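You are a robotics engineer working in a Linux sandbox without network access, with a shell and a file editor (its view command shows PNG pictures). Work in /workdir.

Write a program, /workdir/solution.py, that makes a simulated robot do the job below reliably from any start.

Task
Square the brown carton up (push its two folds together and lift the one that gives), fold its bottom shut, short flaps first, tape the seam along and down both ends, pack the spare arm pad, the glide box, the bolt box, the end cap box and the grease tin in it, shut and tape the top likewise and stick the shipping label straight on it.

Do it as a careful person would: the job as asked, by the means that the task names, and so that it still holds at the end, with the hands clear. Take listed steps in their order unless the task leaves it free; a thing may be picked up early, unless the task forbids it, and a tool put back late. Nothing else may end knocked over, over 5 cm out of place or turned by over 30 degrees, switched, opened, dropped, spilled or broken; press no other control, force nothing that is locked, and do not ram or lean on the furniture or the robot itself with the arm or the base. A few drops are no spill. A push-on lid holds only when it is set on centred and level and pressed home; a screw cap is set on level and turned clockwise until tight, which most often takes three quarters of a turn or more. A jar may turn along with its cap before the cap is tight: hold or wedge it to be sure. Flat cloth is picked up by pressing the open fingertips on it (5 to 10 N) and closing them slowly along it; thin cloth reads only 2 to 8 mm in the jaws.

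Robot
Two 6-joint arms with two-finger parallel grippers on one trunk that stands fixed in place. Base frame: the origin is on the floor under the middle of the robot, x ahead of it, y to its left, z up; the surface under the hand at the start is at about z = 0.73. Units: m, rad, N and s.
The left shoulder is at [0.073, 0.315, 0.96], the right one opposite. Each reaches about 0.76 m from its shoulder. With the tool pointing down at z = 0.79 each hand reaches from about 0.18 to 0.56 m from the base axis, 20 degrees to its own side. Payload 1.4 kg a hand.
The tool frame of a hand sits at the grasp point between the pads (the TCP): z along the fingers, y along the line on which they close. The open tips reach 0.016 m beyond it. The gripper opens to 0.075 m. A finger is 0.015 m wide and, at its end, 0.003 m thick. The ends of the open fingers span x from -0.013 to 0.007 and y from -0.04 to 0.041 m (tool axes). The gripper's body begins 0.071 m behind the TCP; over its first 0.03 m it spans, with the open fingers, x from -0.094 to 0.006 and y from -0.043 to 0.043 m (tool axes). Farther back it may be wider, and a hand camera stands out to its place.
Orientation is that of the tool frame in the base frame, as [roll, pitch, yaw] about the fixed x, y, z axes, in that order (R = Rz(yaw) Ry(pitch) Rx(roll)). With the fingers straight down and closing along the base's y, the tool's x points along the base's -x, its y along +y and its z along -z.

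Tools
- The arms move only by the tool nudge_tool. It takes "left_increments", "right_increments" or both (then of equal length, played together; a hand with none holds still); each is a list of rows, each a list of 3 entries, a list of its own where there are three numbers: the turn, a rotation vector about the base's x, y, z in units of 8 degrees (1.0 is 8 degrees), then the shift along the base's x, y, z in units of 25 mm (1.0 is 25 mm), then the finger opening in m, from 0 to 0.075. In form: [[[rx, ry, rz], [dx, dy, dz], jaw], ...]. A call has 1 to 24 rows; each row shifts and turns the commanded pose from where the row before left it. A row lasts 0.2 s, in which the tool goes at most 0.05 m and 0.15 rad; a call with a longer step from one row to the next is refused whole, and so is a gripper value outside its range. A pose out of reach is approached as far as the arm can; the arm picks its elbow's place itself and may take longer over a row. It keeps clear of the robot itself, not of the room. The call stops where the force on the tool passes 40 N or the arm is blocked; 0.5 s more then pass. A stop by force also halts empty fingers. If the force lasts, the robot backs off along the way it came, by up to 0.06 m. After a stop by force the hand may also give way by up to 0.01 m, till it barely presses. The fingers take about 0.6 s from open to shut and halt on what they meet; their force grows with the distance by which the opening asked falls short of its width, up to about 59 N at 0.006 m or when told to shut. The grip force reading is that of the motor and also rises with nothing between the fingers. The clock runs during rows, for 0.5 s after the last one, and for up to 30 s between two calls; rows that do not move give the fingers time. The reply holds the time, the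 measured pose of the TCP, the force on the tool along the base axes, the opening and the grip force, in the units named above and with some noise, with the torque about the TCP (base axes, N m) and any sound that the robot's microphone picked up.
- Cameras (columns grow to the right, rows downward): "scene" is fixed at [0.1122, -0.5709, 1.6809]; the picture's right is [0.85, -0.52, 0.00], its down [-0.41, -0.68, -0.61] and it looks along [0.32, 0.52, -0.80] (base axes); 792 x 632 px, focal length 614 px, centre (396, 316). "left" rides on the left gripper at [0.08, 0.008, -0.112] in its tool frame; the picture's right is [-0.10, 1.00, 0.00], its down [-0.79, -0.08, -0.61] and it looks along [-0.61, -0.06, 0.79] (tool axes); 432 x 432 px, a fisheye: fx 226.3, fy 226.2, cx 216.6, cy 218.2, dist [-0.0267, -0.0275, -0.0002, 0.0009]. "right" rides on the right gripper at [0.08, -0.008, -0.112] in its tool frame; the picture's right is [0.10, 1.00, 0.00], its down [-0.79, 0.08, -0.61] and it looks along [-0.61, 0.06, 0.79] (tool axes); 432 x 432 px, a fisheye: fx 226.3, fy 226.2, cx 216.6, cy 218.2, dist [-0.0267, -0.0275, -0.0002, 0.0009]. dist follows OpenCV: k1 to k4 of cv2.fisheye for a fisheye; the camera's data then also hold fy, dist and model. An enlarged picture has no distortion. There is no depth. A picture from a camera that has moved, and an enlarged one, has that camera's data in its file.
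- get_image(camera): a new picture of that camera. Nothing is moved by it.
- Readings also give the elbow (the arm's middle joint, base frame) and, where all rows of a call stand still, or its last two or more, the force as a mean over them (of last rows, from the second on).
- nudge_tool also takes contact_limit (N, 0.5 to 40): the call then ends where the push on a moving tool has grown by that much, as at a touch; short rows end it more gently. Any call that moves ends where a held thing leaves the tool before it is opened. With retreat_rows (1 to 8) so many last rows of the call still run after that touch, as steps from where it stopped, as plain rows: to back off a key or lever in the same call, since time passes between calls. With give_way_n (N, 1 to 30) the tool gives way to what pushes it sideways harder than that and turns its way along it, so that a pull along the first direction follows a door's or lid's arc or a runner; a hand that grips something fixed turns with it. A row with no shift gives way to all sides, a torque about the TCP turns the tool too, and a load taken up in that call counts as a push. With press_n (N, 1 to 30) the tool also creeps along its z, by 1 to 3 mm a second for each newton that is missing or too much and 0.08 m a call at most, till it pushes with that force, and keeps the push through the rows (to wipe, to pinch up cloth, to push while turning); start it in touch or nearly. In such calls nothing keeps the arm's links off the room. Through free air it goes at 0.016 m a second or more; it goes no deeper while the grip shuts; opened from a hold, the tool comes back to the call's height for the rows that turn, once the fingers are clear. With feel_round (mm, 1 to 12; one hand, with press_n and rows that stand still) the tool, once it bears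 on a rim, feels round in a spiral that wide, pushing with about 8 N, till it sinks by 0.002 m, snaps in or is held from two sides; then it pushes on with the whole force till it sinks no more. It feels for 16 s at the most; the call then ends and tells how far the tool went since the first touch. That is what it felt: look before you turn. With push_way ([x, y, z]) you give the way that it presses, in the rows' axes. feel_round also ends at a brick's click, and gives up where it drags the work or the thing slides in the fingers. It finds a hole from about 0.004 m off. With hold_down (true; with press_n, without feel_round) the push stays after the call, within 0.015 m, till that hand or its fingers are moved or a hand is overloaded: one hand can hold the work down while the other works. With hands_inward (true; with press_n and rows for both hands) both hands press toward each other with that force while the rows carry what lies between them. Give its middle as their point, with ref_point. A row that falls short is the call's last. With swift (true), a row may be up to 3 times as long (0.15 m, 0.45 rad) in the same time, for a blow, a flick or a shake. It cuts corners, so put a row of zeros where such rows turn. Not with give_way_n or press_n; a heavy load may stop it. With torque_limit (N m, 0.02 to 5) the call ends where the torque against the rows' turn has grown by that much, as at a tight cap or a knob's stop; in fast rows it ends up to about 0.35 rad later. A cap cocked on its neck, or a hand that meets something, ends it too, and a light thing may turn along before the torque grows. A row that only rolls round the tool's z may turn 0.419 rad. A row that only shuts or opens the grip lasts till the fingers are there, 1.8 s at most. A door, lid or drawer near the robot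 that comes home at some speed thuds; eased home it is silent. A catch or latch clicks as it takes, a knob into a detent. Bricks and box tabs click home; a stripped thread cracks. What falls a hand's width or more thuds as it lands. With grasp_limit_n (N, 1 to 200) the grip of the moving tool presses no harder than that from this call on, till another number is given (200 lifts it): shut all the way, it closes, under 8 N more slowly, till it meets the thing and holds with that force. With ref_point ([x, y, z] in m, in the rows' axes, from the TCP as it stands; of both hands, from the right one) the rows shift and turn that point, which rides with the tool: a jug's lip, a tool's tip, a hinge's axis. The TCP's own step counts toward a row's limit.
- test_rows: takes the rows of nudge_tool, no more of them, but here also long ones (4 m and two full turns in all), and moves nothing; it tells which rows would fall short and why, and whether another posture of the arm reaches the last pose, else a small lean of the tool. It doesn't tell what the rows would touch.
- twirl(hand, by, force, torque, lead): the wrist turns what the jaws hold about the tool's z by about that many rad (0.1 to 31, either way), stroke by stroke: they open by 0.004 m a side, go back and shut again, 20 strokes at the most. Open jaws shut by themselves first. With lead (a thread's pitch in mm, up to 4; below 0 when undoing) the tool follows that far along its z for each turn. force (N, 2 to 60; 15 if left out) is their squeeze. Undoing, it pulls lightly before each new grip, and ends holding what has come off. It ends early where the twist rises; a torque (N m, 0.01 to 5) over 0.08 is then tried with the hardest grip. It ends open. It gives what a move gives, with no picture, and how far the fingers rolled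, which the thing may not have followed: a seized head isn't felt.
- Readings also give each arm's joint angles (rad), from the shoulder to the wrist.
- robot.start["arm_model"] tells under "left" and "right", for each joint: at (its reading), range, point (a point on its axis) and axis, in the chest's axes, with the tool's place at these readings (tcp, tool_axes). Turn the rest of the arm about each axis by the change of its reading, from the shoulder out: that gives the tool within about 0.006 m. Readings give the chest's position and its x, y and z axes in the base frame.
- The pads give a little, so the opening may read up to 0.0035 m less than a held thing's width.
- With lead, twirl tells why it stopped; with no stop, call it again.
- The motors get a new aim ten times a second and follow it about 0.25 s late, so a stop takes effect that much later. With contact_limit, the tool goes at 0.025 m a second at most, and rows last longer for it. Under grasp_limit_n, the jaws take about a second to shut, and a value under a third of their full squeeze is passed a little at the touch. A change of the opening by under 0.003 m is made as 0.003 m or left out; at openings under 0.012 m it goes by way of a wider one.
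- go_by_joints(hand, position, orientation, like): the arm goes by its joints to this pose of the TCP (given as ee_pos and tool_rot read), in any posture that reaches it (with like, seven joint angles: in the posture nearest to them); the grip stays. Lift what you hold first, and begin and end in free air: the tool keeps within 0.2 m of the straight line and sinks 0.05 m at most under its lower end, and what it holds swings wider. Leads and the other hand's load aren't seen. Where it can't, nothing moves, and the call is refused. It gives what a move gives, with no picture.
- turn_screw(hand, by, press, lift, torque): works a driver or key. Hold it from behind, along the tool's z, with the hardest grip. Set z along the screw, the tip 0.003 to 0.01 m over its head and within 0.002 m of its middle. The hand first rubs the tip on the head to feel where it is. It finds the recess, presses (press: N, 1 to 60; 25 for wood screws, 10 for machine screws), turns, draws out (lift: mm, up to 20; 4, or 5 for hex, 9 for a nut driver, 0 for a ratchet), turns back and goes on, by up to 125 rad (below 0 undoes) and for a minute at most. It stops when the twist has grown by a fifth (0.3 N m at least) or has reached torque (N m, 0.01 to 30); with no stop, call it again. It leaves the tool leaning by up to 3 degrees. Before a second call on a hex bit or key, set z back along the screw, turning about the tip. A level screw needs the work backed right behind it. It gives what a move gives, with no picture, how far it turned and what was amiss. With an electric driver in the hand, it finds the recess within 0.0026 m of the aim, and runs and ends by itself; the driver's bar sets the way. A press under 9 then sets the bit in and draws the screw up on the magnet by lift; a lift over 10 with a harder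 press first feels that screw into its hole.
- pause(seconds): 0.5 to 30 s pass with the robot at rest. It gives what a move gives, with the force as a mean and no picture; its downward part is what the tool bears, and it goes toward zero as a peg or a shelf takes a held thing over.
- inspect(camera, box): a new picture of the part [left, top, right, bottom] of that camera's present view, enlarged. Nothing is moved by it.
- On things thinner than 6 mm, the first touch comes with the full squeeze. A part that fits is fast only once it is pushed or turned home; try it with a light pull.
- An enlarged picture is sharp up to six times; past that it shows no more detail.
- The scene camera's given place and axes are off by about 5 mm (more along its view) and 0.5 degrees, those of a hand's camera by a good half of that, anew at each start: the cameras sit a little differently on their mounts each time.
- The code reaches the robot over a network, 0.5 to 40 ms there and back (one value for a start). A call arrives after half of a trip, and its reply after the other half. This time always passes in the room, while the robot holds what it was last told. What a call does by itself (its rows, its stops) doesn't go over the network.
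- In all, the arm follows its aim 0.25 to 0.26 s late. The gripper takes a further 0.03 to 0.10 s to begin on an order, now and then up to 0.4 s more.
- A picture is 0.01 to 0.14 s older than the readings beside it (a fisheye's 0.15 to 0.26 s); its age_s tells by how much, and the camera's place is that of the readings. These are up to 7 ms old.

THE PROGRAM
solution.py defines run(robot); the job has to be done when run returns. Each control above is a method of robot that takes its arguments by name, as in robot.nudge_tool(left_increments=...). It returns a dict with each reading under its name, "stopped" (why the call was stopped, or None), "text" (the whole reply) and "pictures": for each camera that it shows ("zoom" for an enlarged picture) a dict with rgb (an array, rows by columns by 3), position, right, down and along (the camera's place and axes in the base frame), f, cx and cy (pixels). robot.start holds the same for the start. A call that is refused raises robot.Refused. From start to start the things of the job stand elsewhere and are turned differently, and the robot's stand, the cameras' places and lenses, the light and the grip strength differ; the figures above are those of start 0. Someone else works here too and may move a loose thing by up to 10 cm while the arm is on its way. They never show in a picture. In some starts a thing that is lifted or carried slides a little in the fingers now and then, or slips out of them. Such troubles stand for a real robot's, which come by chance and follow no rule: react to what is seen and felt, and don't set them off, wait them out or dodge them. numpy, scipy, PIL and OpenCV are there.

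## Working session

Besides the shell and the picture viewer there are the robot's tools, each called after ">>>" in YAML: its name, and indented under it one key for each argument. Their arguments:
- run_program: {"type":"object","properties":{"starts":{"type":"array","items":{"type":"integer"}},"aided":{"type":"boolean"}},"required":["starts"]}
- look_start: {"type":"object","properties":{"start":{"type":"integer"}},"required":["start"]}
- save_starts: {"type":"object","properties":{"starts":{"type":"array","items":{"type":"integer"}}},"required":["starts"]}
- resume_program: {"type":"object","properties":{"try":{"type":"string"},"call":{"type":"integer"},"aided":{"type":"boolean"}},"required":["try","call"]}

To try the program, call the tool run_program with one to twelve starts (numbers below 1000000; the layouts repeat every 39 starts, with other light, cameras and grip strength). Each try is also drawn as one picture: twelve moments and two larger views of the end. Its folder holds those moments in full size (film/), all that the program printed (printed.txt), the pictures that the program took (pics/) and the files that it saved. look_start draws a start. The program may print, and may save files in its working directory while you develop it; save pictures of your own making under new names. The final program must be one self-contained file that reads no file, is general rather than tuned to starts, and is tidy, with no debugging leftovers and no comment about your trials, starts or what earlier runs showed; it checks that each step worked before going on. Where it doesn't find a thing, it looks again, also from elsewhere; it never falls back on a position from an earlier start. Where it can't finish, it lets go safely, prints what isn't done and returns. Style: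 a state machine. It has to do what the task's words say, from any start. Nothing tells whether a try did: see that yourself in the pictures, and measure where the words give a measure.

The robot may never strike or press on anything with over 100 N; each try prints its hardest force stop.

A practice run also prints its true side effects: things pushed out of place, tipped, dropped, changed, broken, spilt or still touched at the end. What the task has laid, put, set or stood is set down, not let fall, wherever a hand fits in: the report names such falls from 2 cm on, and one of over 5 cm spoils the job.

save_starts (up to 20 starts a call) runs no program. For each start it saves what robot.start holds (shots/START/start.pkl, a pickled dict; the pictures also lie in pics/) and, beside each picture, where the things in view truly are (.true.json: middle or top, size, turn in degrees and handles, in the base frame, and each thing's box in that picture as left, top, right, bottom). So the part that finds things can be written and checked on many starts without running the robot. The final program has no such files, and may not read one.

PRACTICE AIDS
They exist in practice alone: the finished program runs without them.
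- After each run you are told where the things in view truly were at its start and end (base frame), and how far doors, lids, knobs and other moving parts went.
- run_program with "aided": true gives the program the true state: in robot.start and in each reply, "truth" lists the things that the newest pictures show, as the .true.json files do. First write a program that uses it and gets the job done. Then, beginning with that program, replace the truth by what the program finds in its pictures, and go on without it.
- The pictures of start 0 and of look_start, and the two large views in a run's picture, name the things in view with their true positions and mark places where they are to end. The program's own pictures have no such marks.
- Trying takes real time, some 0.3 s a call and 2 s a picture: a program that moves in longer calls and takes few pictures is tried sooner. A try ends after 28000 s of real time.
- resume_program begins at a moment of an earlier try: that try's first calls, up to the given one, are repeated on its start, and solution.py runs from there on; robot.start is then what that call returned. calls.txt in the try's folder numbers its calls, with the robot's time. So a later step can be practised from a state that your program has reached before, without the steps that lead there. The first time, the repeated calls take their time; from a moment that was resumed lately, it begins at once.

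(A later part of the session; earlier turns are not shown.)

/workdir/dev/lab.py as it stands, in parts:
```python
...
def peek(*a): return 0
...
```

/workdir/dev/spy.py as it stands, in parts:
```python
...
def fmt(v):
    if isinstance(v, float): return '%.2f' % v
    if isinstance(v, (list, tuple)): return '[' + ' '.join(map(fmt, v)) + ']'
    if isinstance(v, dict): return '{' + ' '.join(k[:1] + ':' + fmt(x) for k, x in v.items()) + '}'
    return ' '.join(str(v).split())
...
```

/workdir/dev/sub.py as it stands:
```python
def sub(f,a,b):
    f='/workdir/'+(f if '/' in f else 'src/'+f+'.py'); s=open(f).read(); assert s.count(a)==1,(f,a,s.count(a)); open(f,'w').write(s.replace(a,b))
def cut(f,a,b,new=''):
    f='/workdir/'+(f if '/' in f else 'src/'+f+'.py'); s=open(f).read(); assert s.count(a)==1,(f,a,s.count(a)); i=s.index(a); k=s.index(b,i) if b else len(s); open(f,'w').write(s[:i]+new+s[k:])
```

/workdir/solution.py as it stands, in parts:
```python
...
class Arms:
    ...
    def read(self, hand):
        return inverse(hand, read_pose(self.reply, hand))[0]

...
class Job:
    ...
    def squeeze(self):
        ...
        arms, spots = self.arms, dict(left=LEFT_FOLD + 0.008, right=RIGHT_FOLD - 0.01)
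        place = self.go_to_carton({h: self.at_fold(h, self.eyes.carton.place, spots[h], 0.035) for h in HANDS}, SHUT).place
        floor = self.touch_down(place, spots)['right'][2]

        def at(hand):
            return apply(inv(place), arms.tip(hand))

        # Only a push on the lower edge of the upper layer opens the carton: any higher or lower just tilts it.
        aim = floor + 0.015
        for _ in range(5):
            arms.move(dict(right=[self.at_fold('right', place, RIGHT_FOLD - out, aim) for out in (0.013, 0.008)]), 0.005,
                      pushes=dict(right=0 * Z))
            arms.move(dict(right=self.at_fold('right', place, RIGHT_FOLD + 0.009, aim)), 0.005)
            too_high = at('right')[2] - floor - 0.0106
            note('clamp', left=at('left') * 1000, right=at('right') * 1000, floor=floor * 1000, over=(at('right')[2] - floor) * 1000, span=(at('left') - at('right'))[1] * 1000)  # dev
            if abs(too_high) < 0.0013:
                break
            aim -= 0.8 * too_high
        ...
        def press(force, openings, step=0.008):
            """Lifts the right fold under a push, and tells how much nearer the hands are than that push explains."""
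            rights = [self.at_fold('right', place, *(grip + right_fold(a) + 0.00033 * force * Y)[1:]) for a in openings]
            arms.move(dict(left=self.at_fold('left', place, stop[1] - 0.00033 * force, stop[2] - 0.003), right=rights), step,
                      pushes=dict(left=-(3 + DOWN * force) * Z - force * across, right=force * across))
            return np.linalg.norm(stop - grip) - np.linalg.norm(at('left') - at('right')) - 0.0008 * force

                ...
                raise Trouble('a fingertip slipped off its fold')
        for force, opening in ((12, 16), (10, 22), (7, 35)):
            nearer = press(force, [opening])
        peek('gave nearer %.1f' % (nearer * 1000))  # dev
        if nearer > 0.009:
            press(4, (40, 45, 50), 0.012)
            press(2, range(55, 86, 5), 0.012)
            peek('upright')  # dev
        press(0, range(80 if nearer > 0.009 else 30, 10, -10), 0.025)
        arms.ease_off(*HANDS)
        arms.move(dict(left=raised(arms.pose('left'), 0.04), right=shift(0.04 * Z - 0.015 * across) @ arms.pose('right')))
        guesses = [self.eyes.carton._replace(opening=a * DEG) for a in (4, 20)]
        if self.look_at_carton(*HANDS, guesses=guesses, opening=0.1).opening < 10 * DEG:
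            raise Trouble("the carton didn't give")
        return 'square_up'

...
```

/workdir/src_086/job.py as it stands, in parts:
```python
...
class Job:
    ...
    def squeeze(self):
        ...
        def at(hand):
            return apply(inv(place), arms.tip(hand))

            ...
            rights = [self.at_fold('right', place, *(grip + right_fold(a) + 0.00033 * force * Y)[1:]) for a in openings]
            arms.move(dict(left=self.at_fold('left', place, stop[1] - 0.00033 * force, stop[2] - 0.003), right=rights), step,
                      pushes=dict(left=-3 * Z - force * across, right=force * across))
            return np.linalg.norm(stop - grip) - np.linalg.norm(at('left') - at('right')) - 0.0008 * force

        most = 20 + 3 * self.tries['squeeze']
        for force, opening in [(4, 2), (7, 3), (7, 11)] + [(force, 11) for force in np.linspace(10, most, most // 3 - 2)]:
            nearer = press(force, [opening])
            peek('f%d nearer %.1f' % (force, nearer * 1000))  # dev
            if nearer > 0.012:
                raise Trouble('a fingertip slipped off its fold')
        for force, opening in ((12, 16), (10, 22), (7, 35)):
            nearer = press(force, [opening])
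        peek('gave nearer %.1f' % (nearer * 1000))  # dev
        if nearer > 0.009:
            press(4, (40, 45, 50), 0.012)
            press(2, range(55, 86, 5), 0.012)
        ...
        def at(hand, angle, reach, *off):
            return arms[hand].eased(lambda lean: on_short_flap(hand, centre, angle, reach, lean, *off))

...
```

```bash
cd /workdir && dev/sq 091_start41 | cut -c1-190 | tail -32; dev/sq 092_start81 | cut -c1-190; dev/sq 091_start40 | cut -c1-190 | head -12
```

```text
385    ! nudge_tool {'heard': 'rip'}
394    ! nudge_tool {'heard': 'rip'}
395    ! nudge_tool {'heard': 'rip'}
398    ! nudge_tool {'heard': 'rip'}
400    ! nudge_tool {'heard': 'rip'}
402    ! nudge_tool {'heard': 'rip'}
404    ! nudge_tool {'heard': 'rip'}
411    ! nudge_tool {'heard': 'rip'}
413    ! nudge_tool {'heard': 'rip'}
415    ! nudge_tool {'heard': 'rip'}
418    ! nudge_tool {'heard': 'snap'}
451 lean met [0.16 0.09 0.23 0.28 0.23 0.23 0.20 0.13 0.18 0.23 0.50 0.28] leans [138.11 125.03 97.54 83.09 75.68 62.13 41.85 32.45 5.89 5.87 9.89 14.96] best 9.89 at [ 5.6 -0. -18.1] at 0.4
765    ! nudge_tool {'heard': 'rip'}
767    ! nudge_tool {'heard': 'rip'}
769    ! nudge_tool {'heard': 'rip'}
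775    ! nudge_tool {'heard': 'rip'}
777    ! nudge_tool {'heard': 'rip'}
780    ! nudge_tool {'heard': 'rip'}
781    ! nudge_tool {'heard': 'rip'}
784    ! nudge_tool {'heard': 'rip'}
785    ! nudge_tool {'heard': 'rip'}
787    ! nudge_tool {'heard': 'rip'}
795    ! nudge_tool {'heard': 'rip'}
798    ! nudge_tool {'heard': 'rip'}
801    ! nudge_tool {'heard': 'rip'}
803    ! nudge_tool {'heard': 'rip'}
805    ! nudge_tool {'heard': 'rip'}
812    ! nudge_tool {'heard': 'rip'}
813    ! nudge_tool {'heard': 'rip'}
816    ! nudge_tool {'heard': 'rip'}
818    ! nudge_tool {'heard': 'snap, rip, snap, rip'}
819    ! nudge_tool {'heard': 'snap'}
== 092_start81
77 clamp left [-30.8 129.3 -1.1] right [ -22.9 -283.9 8.9] floor -1.44 over 10.37 span 413.19
79    f4 nearer 1.3 T[0.544 -0.011 0.737] b-4 tilt -0 open 2.0 F [ 1 -5 -5] [0 4 0]
81    f7 nearer 2.4 T[0.544 -0.011 0.737] b-4 tilt -0 open 2.0 F [ 1 -7 -5] [0 6 1]
83    f7 nearer 2.9 T[0.545 -0.010 0.748] b-4 tilt -3 open 2.0 F [ 0 -7 -5] [0 6 1]
85    f10 nearer 3.2 T[0.545 -0.010 0.748] b-4 tilt -3 open 2.1 F [ 0 -10 -5] [ 0 10 0]
87    f13 nearer 4.4 T[0.545 -0.009 0.748] b-4 tilt 0 open 9.9 F [ 0 -14 -5] [ 0 13 0]
89    f16 nearer 5.0 T[0.547 -0.009 0.750] b-3 tilt 0 open 11.0 F [ 0 -17 -5] [ 0 16 0]
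91    f20 nearer 5.3 T[0.548 -0.008 0.750] b-3 tilt 0 open 11.3 F [ 0 -21 -5] [ 0 19 -1]
95    gave nearer 19.8 T[0.548 0.005 0.783] b-3 tilt 0 open 35.8 F [ 1 -8 -5] [0 6 0]
98    upright T[0.548 0.065 0.822] b-5 tilt -1 open 84.2 F [ 1 -3 -5] [ 0 2 -1]
99    ! nudge_tool {'stopped': 'stopped in row 3 (right hand): the force on the tool passed its limit at 40 N (the readings are from after the stop); the commanded pose is now the measured 
100    TROUBLE squeeze stopped in row 3 (right hand): the force on the tool passed its limit at 40 N (the readings are from after the stop); the commanded pose is now the measured one T[0.54
257    ! nudge_tool {'heard': 'rip'}
260    ! nudge_tool {'heard': 'rip'}
262    ! nudge_tool {'heard': 'rip'}
269    ! nudge_tool {'heard': 'rip'}
271    ! nudge_tool {'heard': 'rip'}
273    ! nudge_tool {'heard': 'rip'}
275    ! nudge_tool {'heard': 'rip'}
277    ! nudge_tool {'heard': 'rip'}
279    ! nudge_tool {'heard': 'rip'}
288    ! nudge_tool {'heard': 'rip'}
289    ! nudge_tool {'heard': 'rip'}
292    ! nudge_tool {'heard': 'rip'}
294    ! nudge_tool {'heard': 'rip'}
296    ! nudge_tool {'heard': 'rip'}
298    ! nudge_tool {'heard': 'rip'}
305    ! nudge_tool {'heard': 'rip'}
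307    ! nudge_tool {'heard': 'rip'}
309    ! nudge_tool {'heard': 'rip'}
313    ! nudge_tool {'heard': 'snap'}
346 lean met [0.20 0.08 0.16 0.18 0.23 0.25 0.16 0.17 0.47 0.46 0.27 0.22] leans [134.58 122.07 102.32 88.06 76.64 59.17 45.84 29.05 4.73 4.56 7.22 24.08] best 4.73 at [2. 3.2 0.1] at 0.434 
645    ! nudge_tool {'heard': 'rip'}
647    ! nudge_tool {'heard': 'snap, rip'}
649    ! nudge_tool {'heard': 'rip'}
652    ! nudge_tool {'heard': 'rip'}
658    ! nudge_tool {'heard': 'rip'}
660    ! nudge_tool {'heard': 'rip'}
663    ! nudge_tool {'heard': 'rip'}
664    ! nudge_tool {'heard': 'rip'}
666    ! nudge_tool {'heard': 'rip'}
668    ! nudge_tool {'heard': 'rip'}
670    ! nudge_tool {'heard': 'rip'}
679    ! nudge_tool {'heard': 'rip'}
681    ! nudge_tool {'heard': 'rip'}
684    ! nudge_tool {'heard': 'rip'}
686    ! nudge_tool {'heard': 'rip'}
688    ! nudge_tool {'heard': 'rip'}
695    ! nudge_tool {'heard': 'rip'}
697    ! nudge_tool {'heard': 'rip'}
699    ! nudge_tool {'heard': 'rip'}
701    ! nudge_tool {'heard': 'snap, rip, snap, rip'}
702    ! nudge_tool {'heard': 'snap'}
== 091_start40
82 clamp left [-36.2 128.8 -1.8] right [ -29.9 -285.4 5.7] floor -0.19 over 5.87 span 414.20
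84 clamp left [-36.2 128.8 -1.8] right [ -26. -285.3 12.8] floor -0.19 over 12.98 span 414.07
86 clamp left [-36.2 128.8 -1.8] right [ -23.9 -285.2 12.4] floor -0.19 over 12.58 span 414.03
88 clamp left [-36.2 128.8 -1.8] right [ -23.4 -285.4 12.2] floor -0.19 over 12.38 span 414.16
90 clamp left [-36.2 128.7 -1.8] right [ -20.2 -283.8 13. ] floor -0.19 over 13.18 span 412.47
92    f4 nearer 17.3 T[0.540 -0.021 0.737] b-4 tilt -0 open 2.0 F [ 1 -4 -4] [0 1 1]
93    TROUBLE squeeze a fingertip slipped off its fold T[0.540 -0.021 0.737] b-4 tilt -0 open 2.0 F [ 1 -4 -4] [0 1 1]
115 clamp left [-30. 127.3 -1.5] right [ -26.5 -288.5 5.8] floor -0.07 over 5.90 span 415.73
117 clamp left [-30. 127.2 -1.4] right [ -29.4 -288.6 7.4] floor -0.07 over 7.49 span 415.79
119 clamp left [-30. 127.1 -1.5] right [ -28. -288.7 12.6] floor -0.07 over 12.70 span 415.76
121 clamp left [-30. 127.1 -1.5] right [ -24.8 -288.4 13.1] floor -0.07 over 13.20 span 415.50
```

```bash
cd /workdir && sed -n 95,103p runs/092_start81/calls.txt | cut -c1-300; grep -E "^(9[5-9]|10[0-9]) " runs/092_start81/log.txt | cut -c1-260; grep -E "^(14[0-9]|15[0-9]) " runs/091_start41/log.txt | cut -c1-260; dev/pc 092_start81 480 3 95 98 100
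```

```text
95 120.2 s inspect
96 122.4 s nudge_tool
97 126.1 s nudge_tool
98 126.1 s inspect
99 127.1 s nudge_tool
100 127.1 s inspect
101 128.1 s nudge_tool
102 129.6 s pause
103 131.3 s nudge_tool
95    gave nearer 19.8 T[0.548 0.005 0.783] a[1.00 -0.06 -0.00] b-3 tilt 0 open 35.8 bot 0/0/0/-0 top 0/0/0/-0 F [ 1 -8 -5] [0 6 0]
98    upright T[0.548 0.065 0.822] a[1.00 -0.09 -0.02] b-5 tilt -1 open 84.2 bot 0/0/0/-0 top 0/0/0/-0 F [ 1 -3 -5] [ 0 2 -1]
99    ! nudge_tool {'stopped': 'stopped in row 3 (right hand): the force on the tool passed its limit at 40 N (the readings are from after the stop); the commanded pose is now the measured 
100    TROUBLE squeeze stopped in row 3 (right hand): the force on the tool passed its limit at 40 N (the readings are from after the stop); the commanded pose is now the measured one T[0.546 0.062 0.819] a[0.99 -0.10 -0.01] b-6 tilt 0 open 84.1 bot 0/0/0/-0 t
100 == recover t=127
142    gave nearer 21.1 T[0.557 -0.032 0.788] a[0.99 0.10 0.00] b6 tilt -0 open 39.1 bot 0/0/0/-0 top 0/0/0/? F [ 1 -8 -5] [-1 6 -3]
145    upright T[0.549 0.025 0.819] a[1.00 0.08 -0.01] b4 tilt 0 open 86.3 bot 0/0/0/-0 top 0/0/0/? F [ 0 -3 -5] [ 1 2 -2]
146    ! nudge_tool {'stopped': 'stopped in row 5 (right hand): the force on the tool passed its limit at 40 N (the readings are from after the stop); the commanded pose is now the measured 
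147    TROUBLE squeeze stopped in row 5 (right hand): the force on the tool passed its limit at 40 N (the readings are from after the stop); the commanded pose is now the measured one T[0.550 0.003 0.815] a[1.00 0.08 -0.01] b5 tilt -0 open 70.4 bot 0/0/0/-0 to
147 == recover t=181
```

View /workdir/view/m.png

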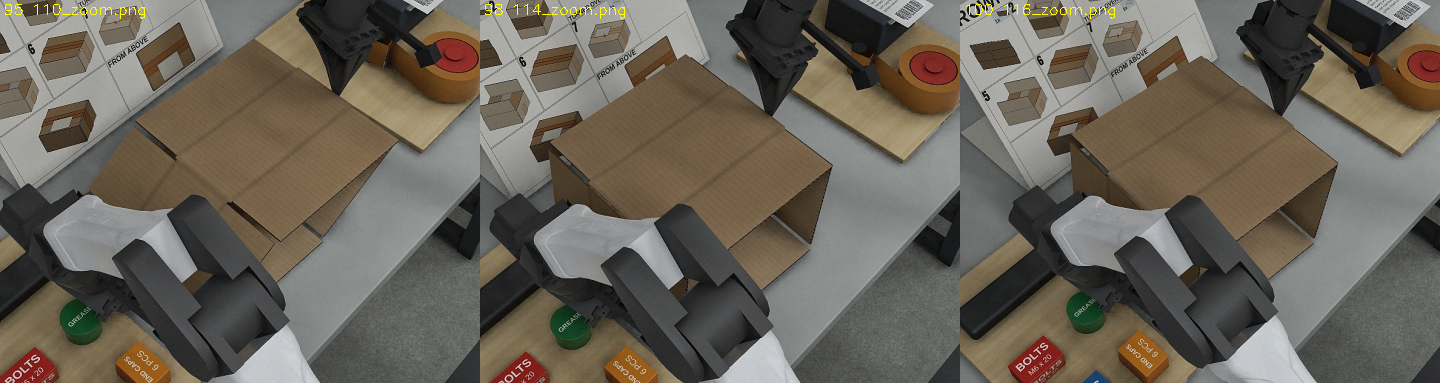

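```bash
cd /workdir && python3 - <<'EOF'
exec(open('/workdir/dev/sub.py').read())
sub('job', "press(0, range(80 if nearer > 0.009 else 30, 10, -10), 0.025)", "press(0, range(80 if nearer > 0.009 else 30, 15, -5), 0.016)")
sub('job', """        aim = floor + 0.015
        for _ in range(5):""", """        aim = floor + 0.015
        for _ in range(8):""")
EOF
cat dev/dd dev/df; dev/df 0 7 2>&1 | tail -12; python3 dev/build.py final; wc solution.py; python3 -m pyflakes solution.py 2>&1 | head; grep -n "dev\|note(\|peek(\|say(" solution.py | head
```

```text
#!/bin/bash
export OMP_NUM_THREADS=1 OPENBLAS_NUM_THREADS=1; cd /workdir
echo ${@:-0 1 2 3 4 5 6 7 8 9 10 11 12 13 14 15 16 17 18 19} | tr ' ' '\n' | xargs -P2 -I{} sh -c 'python3 dev/dry.py {} > /tmp/dry_{}.txt 2>&1'
for n in ${@:-0 1 2 3 4 5 6 7 8 9 10 11 12 13 14 15 16 17 18 19}; do grep -v calls /tmp/dry_$n.txt | uniq; done
#!/bin/bash
for n in ${@:-0 1 2 3 4 5 6 7 8 9 10 11 12 13 14 15 16 17 18 19}; do grep -v calls /tmp/dry_$n.txt; done | sed -E 's/;? ?around r -0.002@[0-9]+ packing//; s/;? ?way [lr] -?0.00[0-3]@[0-9]+//g; s/;? ?trunk [lr] 0.0[2-9][0-9]@[0-9]+//g; s/;? ?mast r 0.00[2-9]@[0-9]+//;s/;? ?reach l -?0.0[0-3][0-9]@[0-9]+ \+3//' | awk 'NF>2' | uniq | cut -c1-170
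0 turn_over reach l -0.182@692 +3
0 draw_label around r -0.000@819 label
0 lay_label around l -0.000@863 label; around r 0.003@863 label; arms -0.022@859
7 survey; around r 0.003@319 gun
7 stand_up; trunk r 0.018@481
7 draw_label around r -0.000@825 label
7 lay_label around l -0.000@869 label; around r 0.003@869 label; arms -0.022@865
  2227  14685 120161 solution.py
python3.13: No module named pyflakes
```

```bash
cd /workdir && dev/dd 0 7 >/dev/null; dev/df 0 7; python3 dev/build.py final; head -20 solution.py
```

```text
Traceback (most recent call last):
  File "/workdir/dev/dry.py", line 71, in <module>
  File "/workdir/dev/dry.py", line 63, in go
  File "/workdir/src/job.py", line 408, in squeeze
    peek('f%d nearer %.1f left %s right %s' % (force, nearer * 1000, fmt(at('left') * 1000), fmt(at('right') * 1000)))  # dev
NameError: name 'fmt' is not defined. Did you mean: 'fit'?
7 survey; around r 0.003@319 gun
Traceback (most recent call last):
  File "/workdir/dev/dry.py", line 71, in <module>
  File "/workdir/dev/dry.py", line 63, in go
  File "/workdir/src/job.py", line 408, in squeeze
    peek('f%d nearer %.1f left %s right %s' % (force, nearer * 1000, fmt(at('left') * 1000), fmt(at('right') * 1000)))  # dev
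NameError: name 'fmt' is not defined. Did you mean: 'fit'?
"""Sets a carton up, packs it, tapes it shut and labels it, with two arms.

The things are known as boxes and discs, which are fitted to the edges in the pictures. The arms are steered in true
coordinates: what is learnt of their stray, friction and softness is made up for in each command. The job itself is a
state machine (Job, run) whose states check their step and fall back on 'recover', and at last on 'give_up'.
"""
import re
from collections import Counter, namedtuple
from contextlib import suppress

import numpy as np
import cv2
from scipy.optimize import least_squares
from scipy.spatial.transform import Rotation

HANDS = ('left', 'right')
SIDE = {'left': 1, 'right': -1}
X, Y, Z = np.eye(3)
DEG = np.pi / 180
SHOULDER = {'left': np.array([0.06, 0.3, 0.96]), 'right': np.array([0.06, -0.3, 0.96])}
```

```bash
cd /workdir && python3 - <<'EOF'
exec(open('/workdir/dev/sub.py').read())
sub('job', "peek('f%d nearer %.1f left %s right %s' % (force, nearer * 1000, fmt(at('left') * 1000), fmt(at('right') * 1000)))", "peek('f%d nearer %.1f' % (force, nearer * 1000))")
EOF
dev/dd 0 7 >/dev/null; dev/df 0 7; python3 dev/build.py final; cp -r src src_097
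```

```text
0 draw_label around r -0.000@825 label
0 lay_label around l -0.000@869 label; around r 0.003@869 label; arms -0.022@865
7 survey; around r 0.003@319 gun
7 stand_up; trunk r 0.018@481
7 draw_label around r -0.000@825 label
7 lay_label around l -0.000@869 label; around r 0.003@869 label; arms -0.022@865
```

>>> run_program:
  starts: [82,58]

```text
start 82: the program ran to its end; ended at 1131 s after 762 calls; force stops 0; side effects: none; picture: runs/097_start82/film.png
truly, at the start (base frame, m): brown carton middle [0.451, 0.027, 0.732], turned -106.0 degrees; spare arm pad middle [0.591, 0.296, 0.754], turned -94.0 degrees; brown carton inside top [0.408, 0.04, 0.818], turned -106.0 degrees; glide box middle [0.384, 0.35, 0.761], turned -94.0 degrees; bolt box middle [0.479, 0.349, 0.757], turned -94.0 degrees; end cap box middle [0.377, 0.256, 0.759], turned -4.0 degrees; grease tin middle [0.483, 0.253, 0.757], turned -94.0 degrees; shipping label middle [0.543, -0.512, 0.817], turned -85.0 degrees; brown carton back bottom flap middle [0.314, -0.11, 0.742], turned to 0.0 degrees (shut 90.0, open 0.0); brown carton right bottom flap middle [0.308, -0.145, 0.735], turned to -0.0 degrees (shut 90.0, open 0.0); brown carton front bottom flap middle [0.361, 0.053, 0.732], turned to 0.0 degrees (shut 90.0, open 0.0); brown carton left bottom flap middle [0.375, 0.086, 0.739], turned to 0.0 degrees (shut 90.0, open 0.0); brown carton back wall middle [0.404, -0.136, 0.742], turned to 178.0 degrees (shut 90.0, open 0.0); teal work t-shirt middle [0.477, 0.622, 0.774], its own corners (two of the hem, then the upper outer ends) [[0.383, 0.614, 0.734], [0.488, 0.642, 0.732], [0.397, 0.494, 0.742], [0.408, 0.682, 0.731]], the middle of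 its top edge [0.588, 0.59, 0.734], 12% lying open; brown carton left wall middle [0.461, 0.061, 0.739], turned to 2.0 degrees (shut 90.0, open 0.0); brown carton back top flap middle [0.494, -0.162, 0.742], turned to 0.0 degrees (shut 90.0, open 0.0)
truly, at the end (base frame, m): brown carton middle [0.488, -0.139, 0.782], turned -177.0 degrees; shipping label middle [0.483, -0.097, 0.835], turned -87.0 degrees; red tape gun middle [0.508, -0.354, 0.771], turned 6.0 degrees; packing board middle [0.522, -0.444, 0.736], turned -85.0 degrees; order board middle [0.496, 0.302, 0.736], turned -94.0 degrees; label feeder middle [0.569, -0.51, 0.779], turned -85.0 degrees; teal work t-shirt middle [0.477, 0.622, 0.774], its own corners (two of the hem, then the upper outer ends) [[0.383, 0.614, 0.734], [0.488, 0.642, 0.732], [0.397, 0.494, 0.742], [0.408, 0.682, 0.731]], the middle of its top edge [0.588, 0.59, 0.734], 12% lying open; brown carton front top flap middle [0.485, -0.096, 0.833], turned to 90.3 degrees (shut 90.0, open 0.0); brown carton right top flap middle [0.402, -0.056, 0.826], turned to 94.5 degrees (shut 90.0, open 0.0); brown carton right wall middle [0.36, -0.059, 0.782], turned to 88.8 degrees (shut 90.0, open 0.0)
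truly, parts that move: brown carton back bottom flap turns from 90 (shut) to 0 (open) degrees: 0 at the start, -2.7 to 90.3 on the way, 90 at the end; brown carton right bottom flap turns from 90 (shut) to 0 (open) degrees: -0 at the start, -0 to 145.3 on the way, 89.7 at the end; brown carton front bottom flap turns from 90 (shut) to 0 (open) degrees: 0 at the start, -3.6 to 90.4 on the way, 90 at the end; brown carton left bottom flap turns from 90 (shut) to 0 (open) degrees: 0 at the start, -0.6 to 150.6 on the way, 89.7 at the end; brown carton back wall turns from 90 (shut) to 0 (open) degrees: 178 at the start, 45 to 178 on the way, 91.2 at the end; brown carton left wall turns from 90 (shut) to 0 (open) degrees: 2 at the start, 2 to 135 on the way, 88.8 at the end; brown carton back top flap turns from 90 (shut) to 0 (open) degrees: 0 at the start, -0.4 to 90.5 on the way, 90.3 at the end; brown carton right wall turns from 90 (shut) to 0 (open) degrees: 2 at the start, 2 to 135 on the way, 88.8 at the end
pack: the jaws don't get round the spare arm pad
The job is done.

start 58: the program ran to its end; ended at 1075 s after 727 calls; force stops 0; side effects: none; picture: runs/097_start58/film.png
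truly, at the start (base frame, m): brown carton middle [0.422, 0.184, 0.732], turned -85.0 degrees; spare arm pad middle [0.581, 0.434, 0.754], turned -98.0 degrees; brown carton inside top [0.378, 0.18, 0.818], turned -85.0 degrees; glide box middle [0.378, 0.504, 0.761], turned -98.0 degrees; bolt box middle [0.473, 0.495, 0.757], turned -98.0 degrees; end cap box middle [0.365, 0.41, 0.759], turned -8.0 degrees; grease tin middle [0.469, 0.4, 0.757], turned -98.0 degrees; shipping label middle [0.483, -0.366, 0.817], turned -107.0 degrees; brown carton back bottom flap middle [0.344, 0.006, 0.742], turned to 0.0 degrees (shut 90.0, open 0.0); brown carton front bottom flap middle [0.329, 0.175, 0.732], turned to 0.0 degrees (shut 90.0, open 0.0); brown carton back wall middle [0.438, 0.014, 0.742], turned to 178.0 degrees (shut 90.0, open 0.0); brown carton left bottom flap middle [0.33, 0.21, 0.739], turned to 0.0 degrees (shut 90.0, open 0.0); brown carton left wall middle [0.419, 0.219, 0.739], turned to 2.0 degrees (shut 90.0, open 0.0); brown carton back top flap middle [0.531, 0.023, 0.742], turned to 0.0 degrees (shut 90.0, open 0.0); brown carton front top flap middle [0.516, 0.192, 0.732], turned to 0.0 degrees (shut 90.0, open 0.0); brown carton left top flap middle [0.509, 0.227, 0.739], turned to 0.0 degrees (shut 90.0, open 0.0)
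truly, at the end (base frame, m): brown carton middle [0.499, -0.046, 0.782], turned -169.0 degrees; shipping label middle [0.491, -0.009, 0.835], turned -79.0 degrees; label feeder middle [0.509, -0.373, 0.779], turned -107.0 degrees; order board middle [0.487, 0.448, 0.736], turned -98.0 degrees; packing board middle [0.49, -0.294, 0.736], turned -107.0 degrees; red tape gun middle [0.511, -0.209, 0.771], turned -17.0 degrees; brown carton back wall middle [0.461, 0.124, 0.782], turned to 91.4 degrees (shut 90.0, open 0.0); brown carton back top flap middle [0.47, 0.081, 0.833], turned to 90.3 degrees (shut 90.0, open 0.0); brown carton right top flap middle [0.403, 0.024, 0.827], turned to 92.9 degrees (shut 90.0, open 0.0); teal work t-shirt middle [0.477, 0.773, 0.774], its own corners (two of the hem, then the upper outer ends) [[0.383, 0.764, 0.734], [0.487, 0.792, 0.732], [0.396, 0.644, 0.742], [0.408, 0.832, 0.731]], the middle of its top edge [0.587, 0.74, 0.734], 12% lying open
truly, parts that move: brown carton back bottom flap turns from 90 (shut) to 0 (open) degrees: 0 at the start, -3.5 to 90.3 on the way, 90 at the end; brown carton front bottom flap turns from 90 (shut) to 0 (open) degrees: 0 at the start, -5.9 to 90.3 on the way, 90 at the end; brown carton back wall turns from 90 (shut) to 0 (open) degrees: 178 at the start, 45 to 178 on the way, 91.4 at the end; brown carton left bottom flap turns from 90 (shut) to 0 (open) degrees: 0 at the start, 0 to 150.1 on the way, 89.7 at the end; brown carton left wall turns from 90 (shut) to 0 (open) degrees: 2 at the start, 2 to 135 on the way, 88.6 at the end; brown carton back top flap turns from 90 (shut) to 0 (open) degrees: 0 at the start, -0.7 to 90.4 on the way, 90.3 at the end; brown carton front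 top flap turns from 90 (shut) to 0 (open) degrees: 0 at the start, -1.6 to 90.4 on the way, 90.3 at the end; brown carton left top flap turns from 90 (shut) to 0 (open) degrees: 0 at the start, 0 to 141.1 on the way, 90.2 at the end
The job is done.
```

View /workdir/runs/097_start82/film.png

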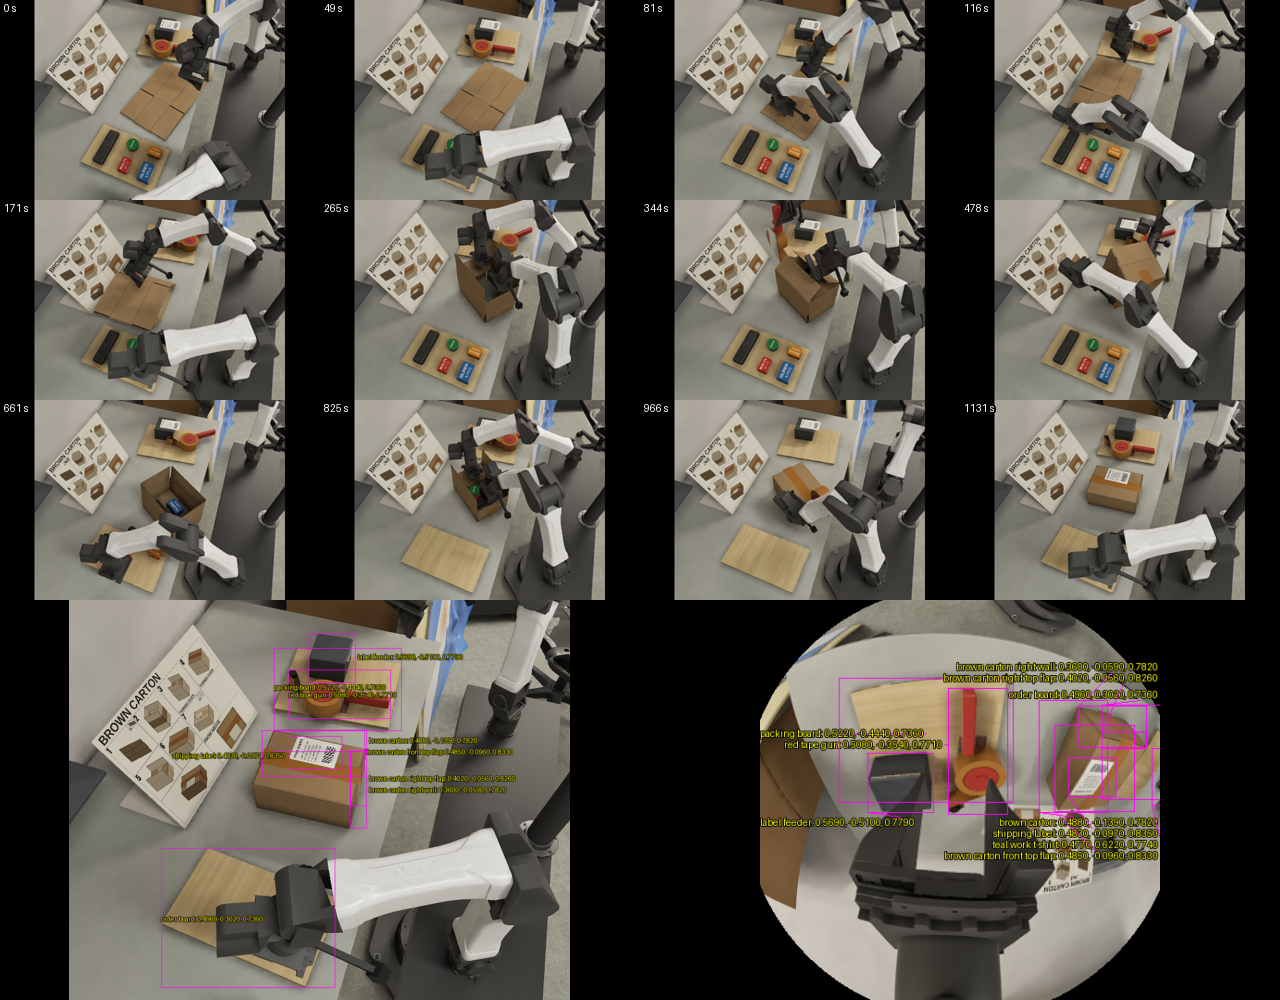

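```bash
cd /workdir; cp solution.py final_097.py; sed -n 140,305p src/job.py
```

```text
        for across in np.linspace(-0.005, 0.035, 9):
            x, y, z = apply(things['packing board'], (-0.115, across, BOARD + GUN_HEIGHT))
            bearing = np.arctan2(y - SHOULDER['right'][1], x - SHOULDER['right'][0])
            rests.append(level(x, y, bearing + 67 * DEG, z) @ shift(-SHAPES['gun'][0].pose[:3, 3] * [1, 1, 0]))
        return max(rests, key=lambda rest: min(clearance(moved(rest, GUN_BALLS), placed(things['feeder'], SHAPES['feeder'])), 0.01))

    def hover(self, hand, name, grips):
        """Brings the open jaws close over a thing, and follows it if it is moved meanwhile. Returns the easiest grip."""
        arms, arm = self.arms, self.arms[hand]
        others, least = self.eyes.parts(name, 'order board', 'packing board'), min(HANDLING[name][0][0] + 0.028, 0.075)
        for _ in range(4):
            pose = self.eyes.things[name]
            grip = max(grips, key=lambda grip: arm.ease(pose @ grip, others))
            angles = arm.angles(pose @ grip)[0]
            jaw = max(np.linspace(0.075, least, 4), key=lambda jaw: min(clearance(arm.balls(angles, jaw), others), 0.002))
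            self.travel({hand: arm.above(pose @ grip, 0.08)}, {hand: jaw})
            before, pose = pose, self.look_at(name, hand)
            if pieces_between(before, pose, 0.02, 0.25) == 1:
                arms.move({hand: raised(pose @ grip, 0.045 if name == 'gun' else 0.03)}, 0.02)
                arms.settle(hand)
                if pieces_between(pose, self.look_at(name, hand), 0.01, 0.15) == 1:
                    return grip
                arms.move({hand: arm.above(pose @ grip, 0.08)})
        raise Trouble(f"the {name} doesn't stay in one place")

    def take(self, hand, name, grips):
        """Picks a thing up from above."""
        arms, arm = self.arms, self.arms[hand]
        widths, weight, squeeze = HANDLING[name]
        grip = self.hover(hand, name, grips)
        goal = self.eyes.things[name] @ grip
        arms.move({hand: goal}, 0.01)
        say('down', hand)  # dev
        if (arms.pose(hand) - goal)[2, 3] > 0.007:
            raise Trouble(f"the jaws don't get round the {name}")
        arms.settle(hand)
        self.home.setdefault(name, self.eyes.things[name])
        arms.stay(5, jaws={hand: 0}, grasp_limit_n=squeeze)
        say('grip', hand)  # dev
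        if np.abs(np.subtract(widths, arms.opening(hand))).min() > 0.005:
            raise Trouble(f'the jaws missed the {name}')
        # The jaws have brought the thing to their middle; along and across them it has stayed where it was.
        seat = shift(apply(inv(arms.pose(hand)), goal[:3, 3]) * (1, 0, 1)) @ inv(grip)
        arm.held = Held(name, seat, GUN_BALLS if name == 'gun' else cover(SHAPES[name][0]), weight, arms.opening(hand))
        arms.move({hand: arm.above(arm.goal, 0.05)})

    def put(self, hand, pose, wider):
        """Sets down what a hand holds close over its place, and opens the jaws by so much."""
        arms, arm = self.arms, self.arms[hand]
        held, goal = arm.held, pose @ inv(arm.held.pose)
        arms.move({hand: raised(goal, 0.016)}, 0.018)
        arms.settle(hand)
        arms.move({hand: raised(goal, -0.003)}, 0.006)
        say('set', hand)  # dev
        if (arms.pose(hand) - goal)[2, 3] > 0.016:
            raise Trouble(f'something is in the way of the {held.name}')
        self.eyes.things[held.name], arm.held, arm.point = pose, None, TIP * Z
        arms.stay(3, jaws={hand: held.width + wider})

    def move_gun(self, pose, grips=(CARRYING_GRIP, TAPING_GRIP)):
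        """Lays the gun at a place, unless it lies there."""
        arm = self.arms['right']
        if not arm.held:
            if pieces_between(self.look_at('gun', 'right'), pose, 0.02, 0.2) == 1:
                return
            self.take('right', 'gun', grips)
        self.travel(dict(right=arm.above(pose @ inv(arm.held.pose), 0.05)))
        self.eyes.find_held('right', self.eyes.overlook(pose[:3, 3], 0.25) + self.eyes.look('right'))
        self.put('right', pose, 0.028)
        self.arms.move(dict(right=arm.above(arm.goal, 0.08)))
        if pieces_between(self.look_at('gun', 'right'), pose, 0.025, 0.3) > 1:
            raise Trouble("the gun doesn't lie where it was set")

    def haul(self, spots, start, goal, press):
        """Takes a thing over the table from start to goal by fingertips at spots(hand, place), which push as press() tells."""
        arms, hands = self.arms, list(press())

        def lags():
            return np.array([(arms[h].goal - arms.pose(h))[:3, 3] * [1, 1, 0] for h in hands])

        arms.play({h: [spots(h, start)] * 4 for h in hands}, pushes=press())
        count, at_rest, pulls = pieces_between(start, goal, 0.03, 0.15), lags(), np.zeros((len(hands), 3))
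        for k in range(count + 4):
            places = [blend(start, goal, min(1, (k + i / 3) / count)) for i in (1, 2, 3)]
            arms.play({h: [spots(h, place) for place in places] for h in hands}, rest=0,
                      pushes={h: press()[h] + pull for h, pull in zip(hands, pulls)})
            note('  haul', lag=((lags() - at_rest) * 1000).round()[:, :2].ravel(), pull=pulls[:, :2].ravel())  # dev
            if k >= count - 1 and np.abs(lags() - at_rest).max() < 0.006:
                break
            # The harder a hand presses, the softer its wrist is sideways.
            pulls = np.clip(pulls + 380 / np.linalg.norm(press()[hands[0]]) * (lags() - at_rest), -6, 6)
        arms.ease_off(*hands)

    def drag(self, hands, spots, start, goal, weight):
        """Drags a flat thing under fingertips that spots(hand, place, height) sets on it."""
        arms, press = self.arms, 3 + weight
        arms.move({h: [spots(h, start, 0.015), spots(h, start, -0.002)] for h in hands}, 0.012)
        if max((arms.pose(h) - arms[h].goal)[2, 3] for h in hands) > 0.014:
            raise Trouble('something lies under a fingertip')
        ways = {h: (spots(h, goal, 0) - spots(h, start, 0))[:3, 3] * [1, 1, 0] for h in hands}
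        pushes = {h: 0.28 * (press + weight) * way / max(np.linalg.norm(way), 0.02) - press * Z for h, way in ways.items()}
        self.haul(lambda h, place: spots(h, place, -0.002), start, goal, lambda: pushes)
        arms.move({h: arms[h].above(arms.pose(h), 0.06) for h in hands})

    def move_board(self, goal):
        """Drags the order board, with what lies on it, under a fingertip set where there is room; unless it is there."""
        arm, board = self.arms['left'], self.eyes.things['order board']
        spots = [np.sign(board[0, 0]) * vec(x, y, 0) for x in np.linspace(0, -0.075, 11) for y in (0, -0.012, 0.012, -0.03, 0.03)]

        def room(spot):
            return min(clearance(moved(board, np.array([[*spot[:2], 0.03, 0]])), self.eyes.parts('order board')), 0.04) - 0.2 * abs(spot[1])

        def tip(hand, place, height):
            point = apply(place, spot + (BOARD + height) * Z)
            return arm.eased(lambda lean: slanted(hand, np.eye(4), point, lean, 0, Y if goal[1, 3] < 0.33 else -Y))

        for _ in range(4):
            if pieces_between(board, goal, 0.025, 0.3) == 1:
                return
            before, spot = board, max(spots, key=room)
            self.travel(dict(left=tip('left', board, 0.06)), dict(left=0))
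            board = self.look_at_board(board)
            if pieces_between(board, before, 0.012, 0.1) == 1 and room(spot) > max(map(room, spots)) - 0.012:
                self.drag(['left'], tip, board, goal, 4.5 + sum(HANDLING[name][1] for name in self.unpacked()))
                board = self.look_at_board(blend(board, goal, 0.8))
        if pieces_between(board, goal, 0.025, 0.3) > 1:
            raise Trouble("the order board doesn't follow")

    def clasp(self, height, goal, goal_height):
        """Sets both hands' fingertips on the long walls of the standing carton. Returns their poses by place and height."""
        arms, place = self.arms, self.eyes.carton.place

        def tips(hand, place, height, out=0.0, spin=0, swing=None):
            opening = self.eyes.carton.opening if self.is_tube() else np.pi / 2
            return on_long_wall(hand, place, opening, height, (swings[hand] if swing is None else swing) - SIDE[hand] * spin, out)

        ends = ((place, height + 0.02, 0.03), (place, height), (goal, goal_height))
        swings = {h: arms[h].easiest(lambda s: [tips(h, *end, swing=s) for end in ends], sorted(range(-40, most, 5), key=lambda s: abs(s - best)))
                  for h, best, most in (('left', 45, 95), ('right', 20, 60))}
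        place = self.go_to_carton({h: tips(h, *ends[0]) for h in HANDS}, SHUT, flaps=0.05).place
        arms.move({h: tips(h, place, height, 0.015) for h in HANDS})
        arms.settle(*HANDS)
        arms.move({h: tips(h, place, height) for h in HANDS}, 0.008)
        return tips

    def inward(self, force):
        """Pushes of the two hands toward each other."""
        way = unit(self.arms.tip('right') - self.arms.tip('left'))
        return dict(left=force * way, right=-force * way)

    def unclasp(self):
        arms, out = self.arms, self.inward(-0.025)
        arms.ease_off(*HANDS)
        arms.move({h: [shift(out[h] + up * Z) @ arms[h].goal for up in (0.003, 0.03)] for h in HANDS})

    def slide(self, goal, slack=1):
        """Slides the standing carton to a place, unless it is there."""
        for _ in range(3):
            if pieces_between(self.eyes.carton.place, goal, 0.012 * slack, 0.09 * slack) == 1:
                return
            height = 0.08 if self.eyes.carton.stance == ON_BOTTOM else 0.15
            tips = self.clasp(height, goal, height)
            self.haul(lambda h, place: tips(h, place, height), self.eyes.carton.place, goal, lambda: self.inward(8))
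            self.unclasp()
            self.expect(place=goal)
            self.look_at_carton(*HANDS, flaps=0.05)
```

```bash
cd /workdir && grep -E "^(37[0-9]|38[0-9]|39[0-9]|40[0-9]) " runs/092_start86/log.txt | cut -c1-200; grep -h -B1 -A0 "down l" runs/09[12]*/log.txt | grep -A1 "spare" | grep -v "^--" | paste - - | sed -E 's/ +/ /g; s/find met//' | cut -c1-170
```

```text
370   haul lag [20. -3.] pull [0. 0.]
371   haul lag [34. -5.] pull [ 0.4 -0.1]
372   haul lag [17. -3.] pull [ 1.1 -0.2]
373   haul lag [17. -3.] pull [ 1.5 -0.2]
374   haul lag [17. -3.] pull [ 1.9 -0.3]
375   haul lag [17. -3.] pull [ 2.2 -0.4]
376   haul lag [16. -3.] pull [ 2.6 -0.5]
380 find met [0.49 0.47] order board at 0.467 0.295 0.732 2 err -1.5 2.4 2.2 mm -1.1 deg
380 find met [0.35 0.35] spare arm pad at 0.564 0.296 0.743 93 err 0.9 -0.2 0.2 mm -0.7 deg
380 find met [0.43 0.42] glide box at 0.349 0.330 0.742 93 err -1.9 4.6 -0.3 mm -0.3 deg
380 find met [0.52] bolt box at 0.445 0.340 0.741 93 err -1.3 4.4 -0.7 mm -0.1 deg
380 find met [0.60] end cap box at 0.355 0.235 0.742 3 err -0.6 3.5 0.2 mm -0.7 deg
380 find met [0.50] grease tin at 0.459 0.247 0.742 2 err -2.0 5.7 -0.4 mm 89.0 deg
380 == pack t=543
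383 find met [0.44 0.44] spare arm pad at 0.566 0.297 0.742 93 err 2.8 -0.1 -0.4 mm -0.5 deg
388 find met [0.64] spare arm pad at 0.565 0.295 0.742 93 err 1.5 -1.3 -0.9 mm -0.5 deg
389    down l dp [7 1 9] F [-0. -0.3 -2.7] jaw 74.6
390    TROUBLE pack the jaws don't get round the spare arm pad T[0.379 0.011 0.782] a[0.00 -0.00 1.00] b-129 tilt -0 open 87.8 bot 90/90/90/90 top 0/0/1/0 F [ 0 0 -3] [-1 0 0]
390 == recover t=554
398 carton met [0.69] at 0.380 0.013 51 open 91 flaps -1/-0/-0/1 err [1.2 1.8 1. ] 0.8 tilt -0 open 87.8 bot 90/90/90/90 top 0/0/1/0
398 == fetch_board t=564
401 find met [0.84 0.84] order board at 0.468 0.297 0.729 3 err -0.6 4.4 -1.0 mm -0.2 deg
401 find met [0.59] spare arm pad at 0.563 0.299 0.742 92 err -0.1 2.2 -0.1 mm -1.3 deg
401 find met [0.89] glide box at 0.351 0.330 0.742 93 err -0.5 4.3 -0.3 mm -0.2 deg
401 find met [0.84] bolt box at 0.444 0.340 0.742 94 err -1.8 3.8 -0.2 mm 1.0 deg
401 find met [0.92] end cap box at 0.356 0.235 0.742 4 err 0.4 3.6 -0.2 mm 0.5 deg
401 find met [0.76] grease tin at 0.458 0.247 0.742 3 err -2.3 5.5 -0.1 mm 89.9 deg
402 == pack t=569
405 find met [0.45 0.45] spare arm pad at 0.566 0.295 0.742 92 err 2.8 -1.5 -0.3 mm -0.9 deg
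409 find met [0.52] spare arm pad at 0.566 0.296 0.740 93 err 2.5 -0.7 -2.1 mm -0.3 deg
398  [0.41 0.43] spare arm pad at 0.311 0.371 0.742 -90 err 0.2 1.4 -0.1 mm 0.0 deg	399 down l dp [-1 -1 1] F [ 0. 0.2 -0.4] jaw 74.6
433  [0.53] spare arm pad at 0.309 0.353 0.742 82 err 1.7 6.6 -0.6 mm 0.1 deg	434 down l dp [-3 0 -1] F [-0.2 -0.2 2.1] jaw 75.0
506  [0.53] spare arm pad at 0.572 0.291 0.743 91 err 0.5 -1.5 0.1 mm -0.0 deg	507 down l dp [-2 2 4] F [ 0.3 -0.4 -0.8] jaw 74.9
518  [0.55] spare arm pad at 0.549 0.437 0.743 86 err 0.9 4.9 0.4 mm -0.3 deg	519 down l dp [2 1 2] F [ 0.7 0.1 -2.2] jaw 74.5
396  [0.49] spare arm pad at 0.553 0.407 0.742 -84 err -0.9 4.5 -0.3 mm -0.2 deg	397 down l dp [-1 -1 4] F [ 0.2 0.2 -0.9] jaw 74.5
414  [0.52] spare arm pad at 0.329 0.284 0.742 92 err 2.6 -0.6 -0.5 mm -0.7 deg	415 down l dp [3 0 0] F [-0.3 0.1 0.2] jaw 75.0
381  [0.68] spare arm pad at 0.553 0.270 0.742 -96 err 0.4 3.1 -0.5 mm 0.1 deg	382 down l dp [1 1 3] F [-0.4 -0.1 0.2] jaw 74.5
374  [0.57] spare arm pad at 0.581 0.435 0.743 82 err 2.7 2.8 0.7 mm -0.2 deg	375 down l dp [-3 1 -8] F [-0.7 -0.4 3.1] jaw 75.0
401  [0.53] spare arm pad at 0.555 0.325 0.742 89 err 0.3 -0.1 -0.9 mm -0.3 deg	402 down l dp [1 1 1] F [-0. -0.2 -0.3] jaw 74.8
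404  [0.76] spare arm pad at 0.309 0.317 0.742 90 err -2.1 -1.5 -0.1 mm 0.5 deg	405 down l dp [ 0 -1 1] F [-0.1 0.3 -0.1] jaw 75.1
378  [0.47] spare arm pad at 0.513 0.263 0.742 87 err 4.8 0.8 -0.5 mm 0.5 deg	379 down l dp [3 0 4] F [-0.2 0.1 -0.9] jaw 75.0
388  [0.64] spare arm pad at 0.565 0.295 0.742 93 err 1.5 -1.3 -0.9 mm -0.5 deg	389 down l dp [7 1 9] F [-0. -0.3 -2.7] jaw 74.6
409  [0.52] spare arm pad at 0.566 0.296 0.740 93 err 2.5 -0.7 -2.1 mm -0.3 deg	410 down l dp [1 0 2] F [ 0.1 0. -0.9] jaw 74.6
395  [0.55] spare arm pad at 0.547 0.225 0.741 75 err -0.9 1.2 -1.1 mm 0.8 deg	396 down l dp [-1 1 0] F [-0.2 -0. 0.6] jaw 74.9
374  [0.59] spare arm pad at 0.564 0.244 0.741 -93 err 0.7 4.7 -1.3 mm 0.8 deg	375 down l dp [-1 4 -1] F [-0. -0.6 0.5] jaw 75.0
372  [0.67] spare arm pad at 0.523 0.230 0.742 -97 err 4.7 4.0 -0.7 mm 0.4 deg	373 down l dp [1 1 2] F [ 0.2 -0.1 -0.9] jaw 75.0
```

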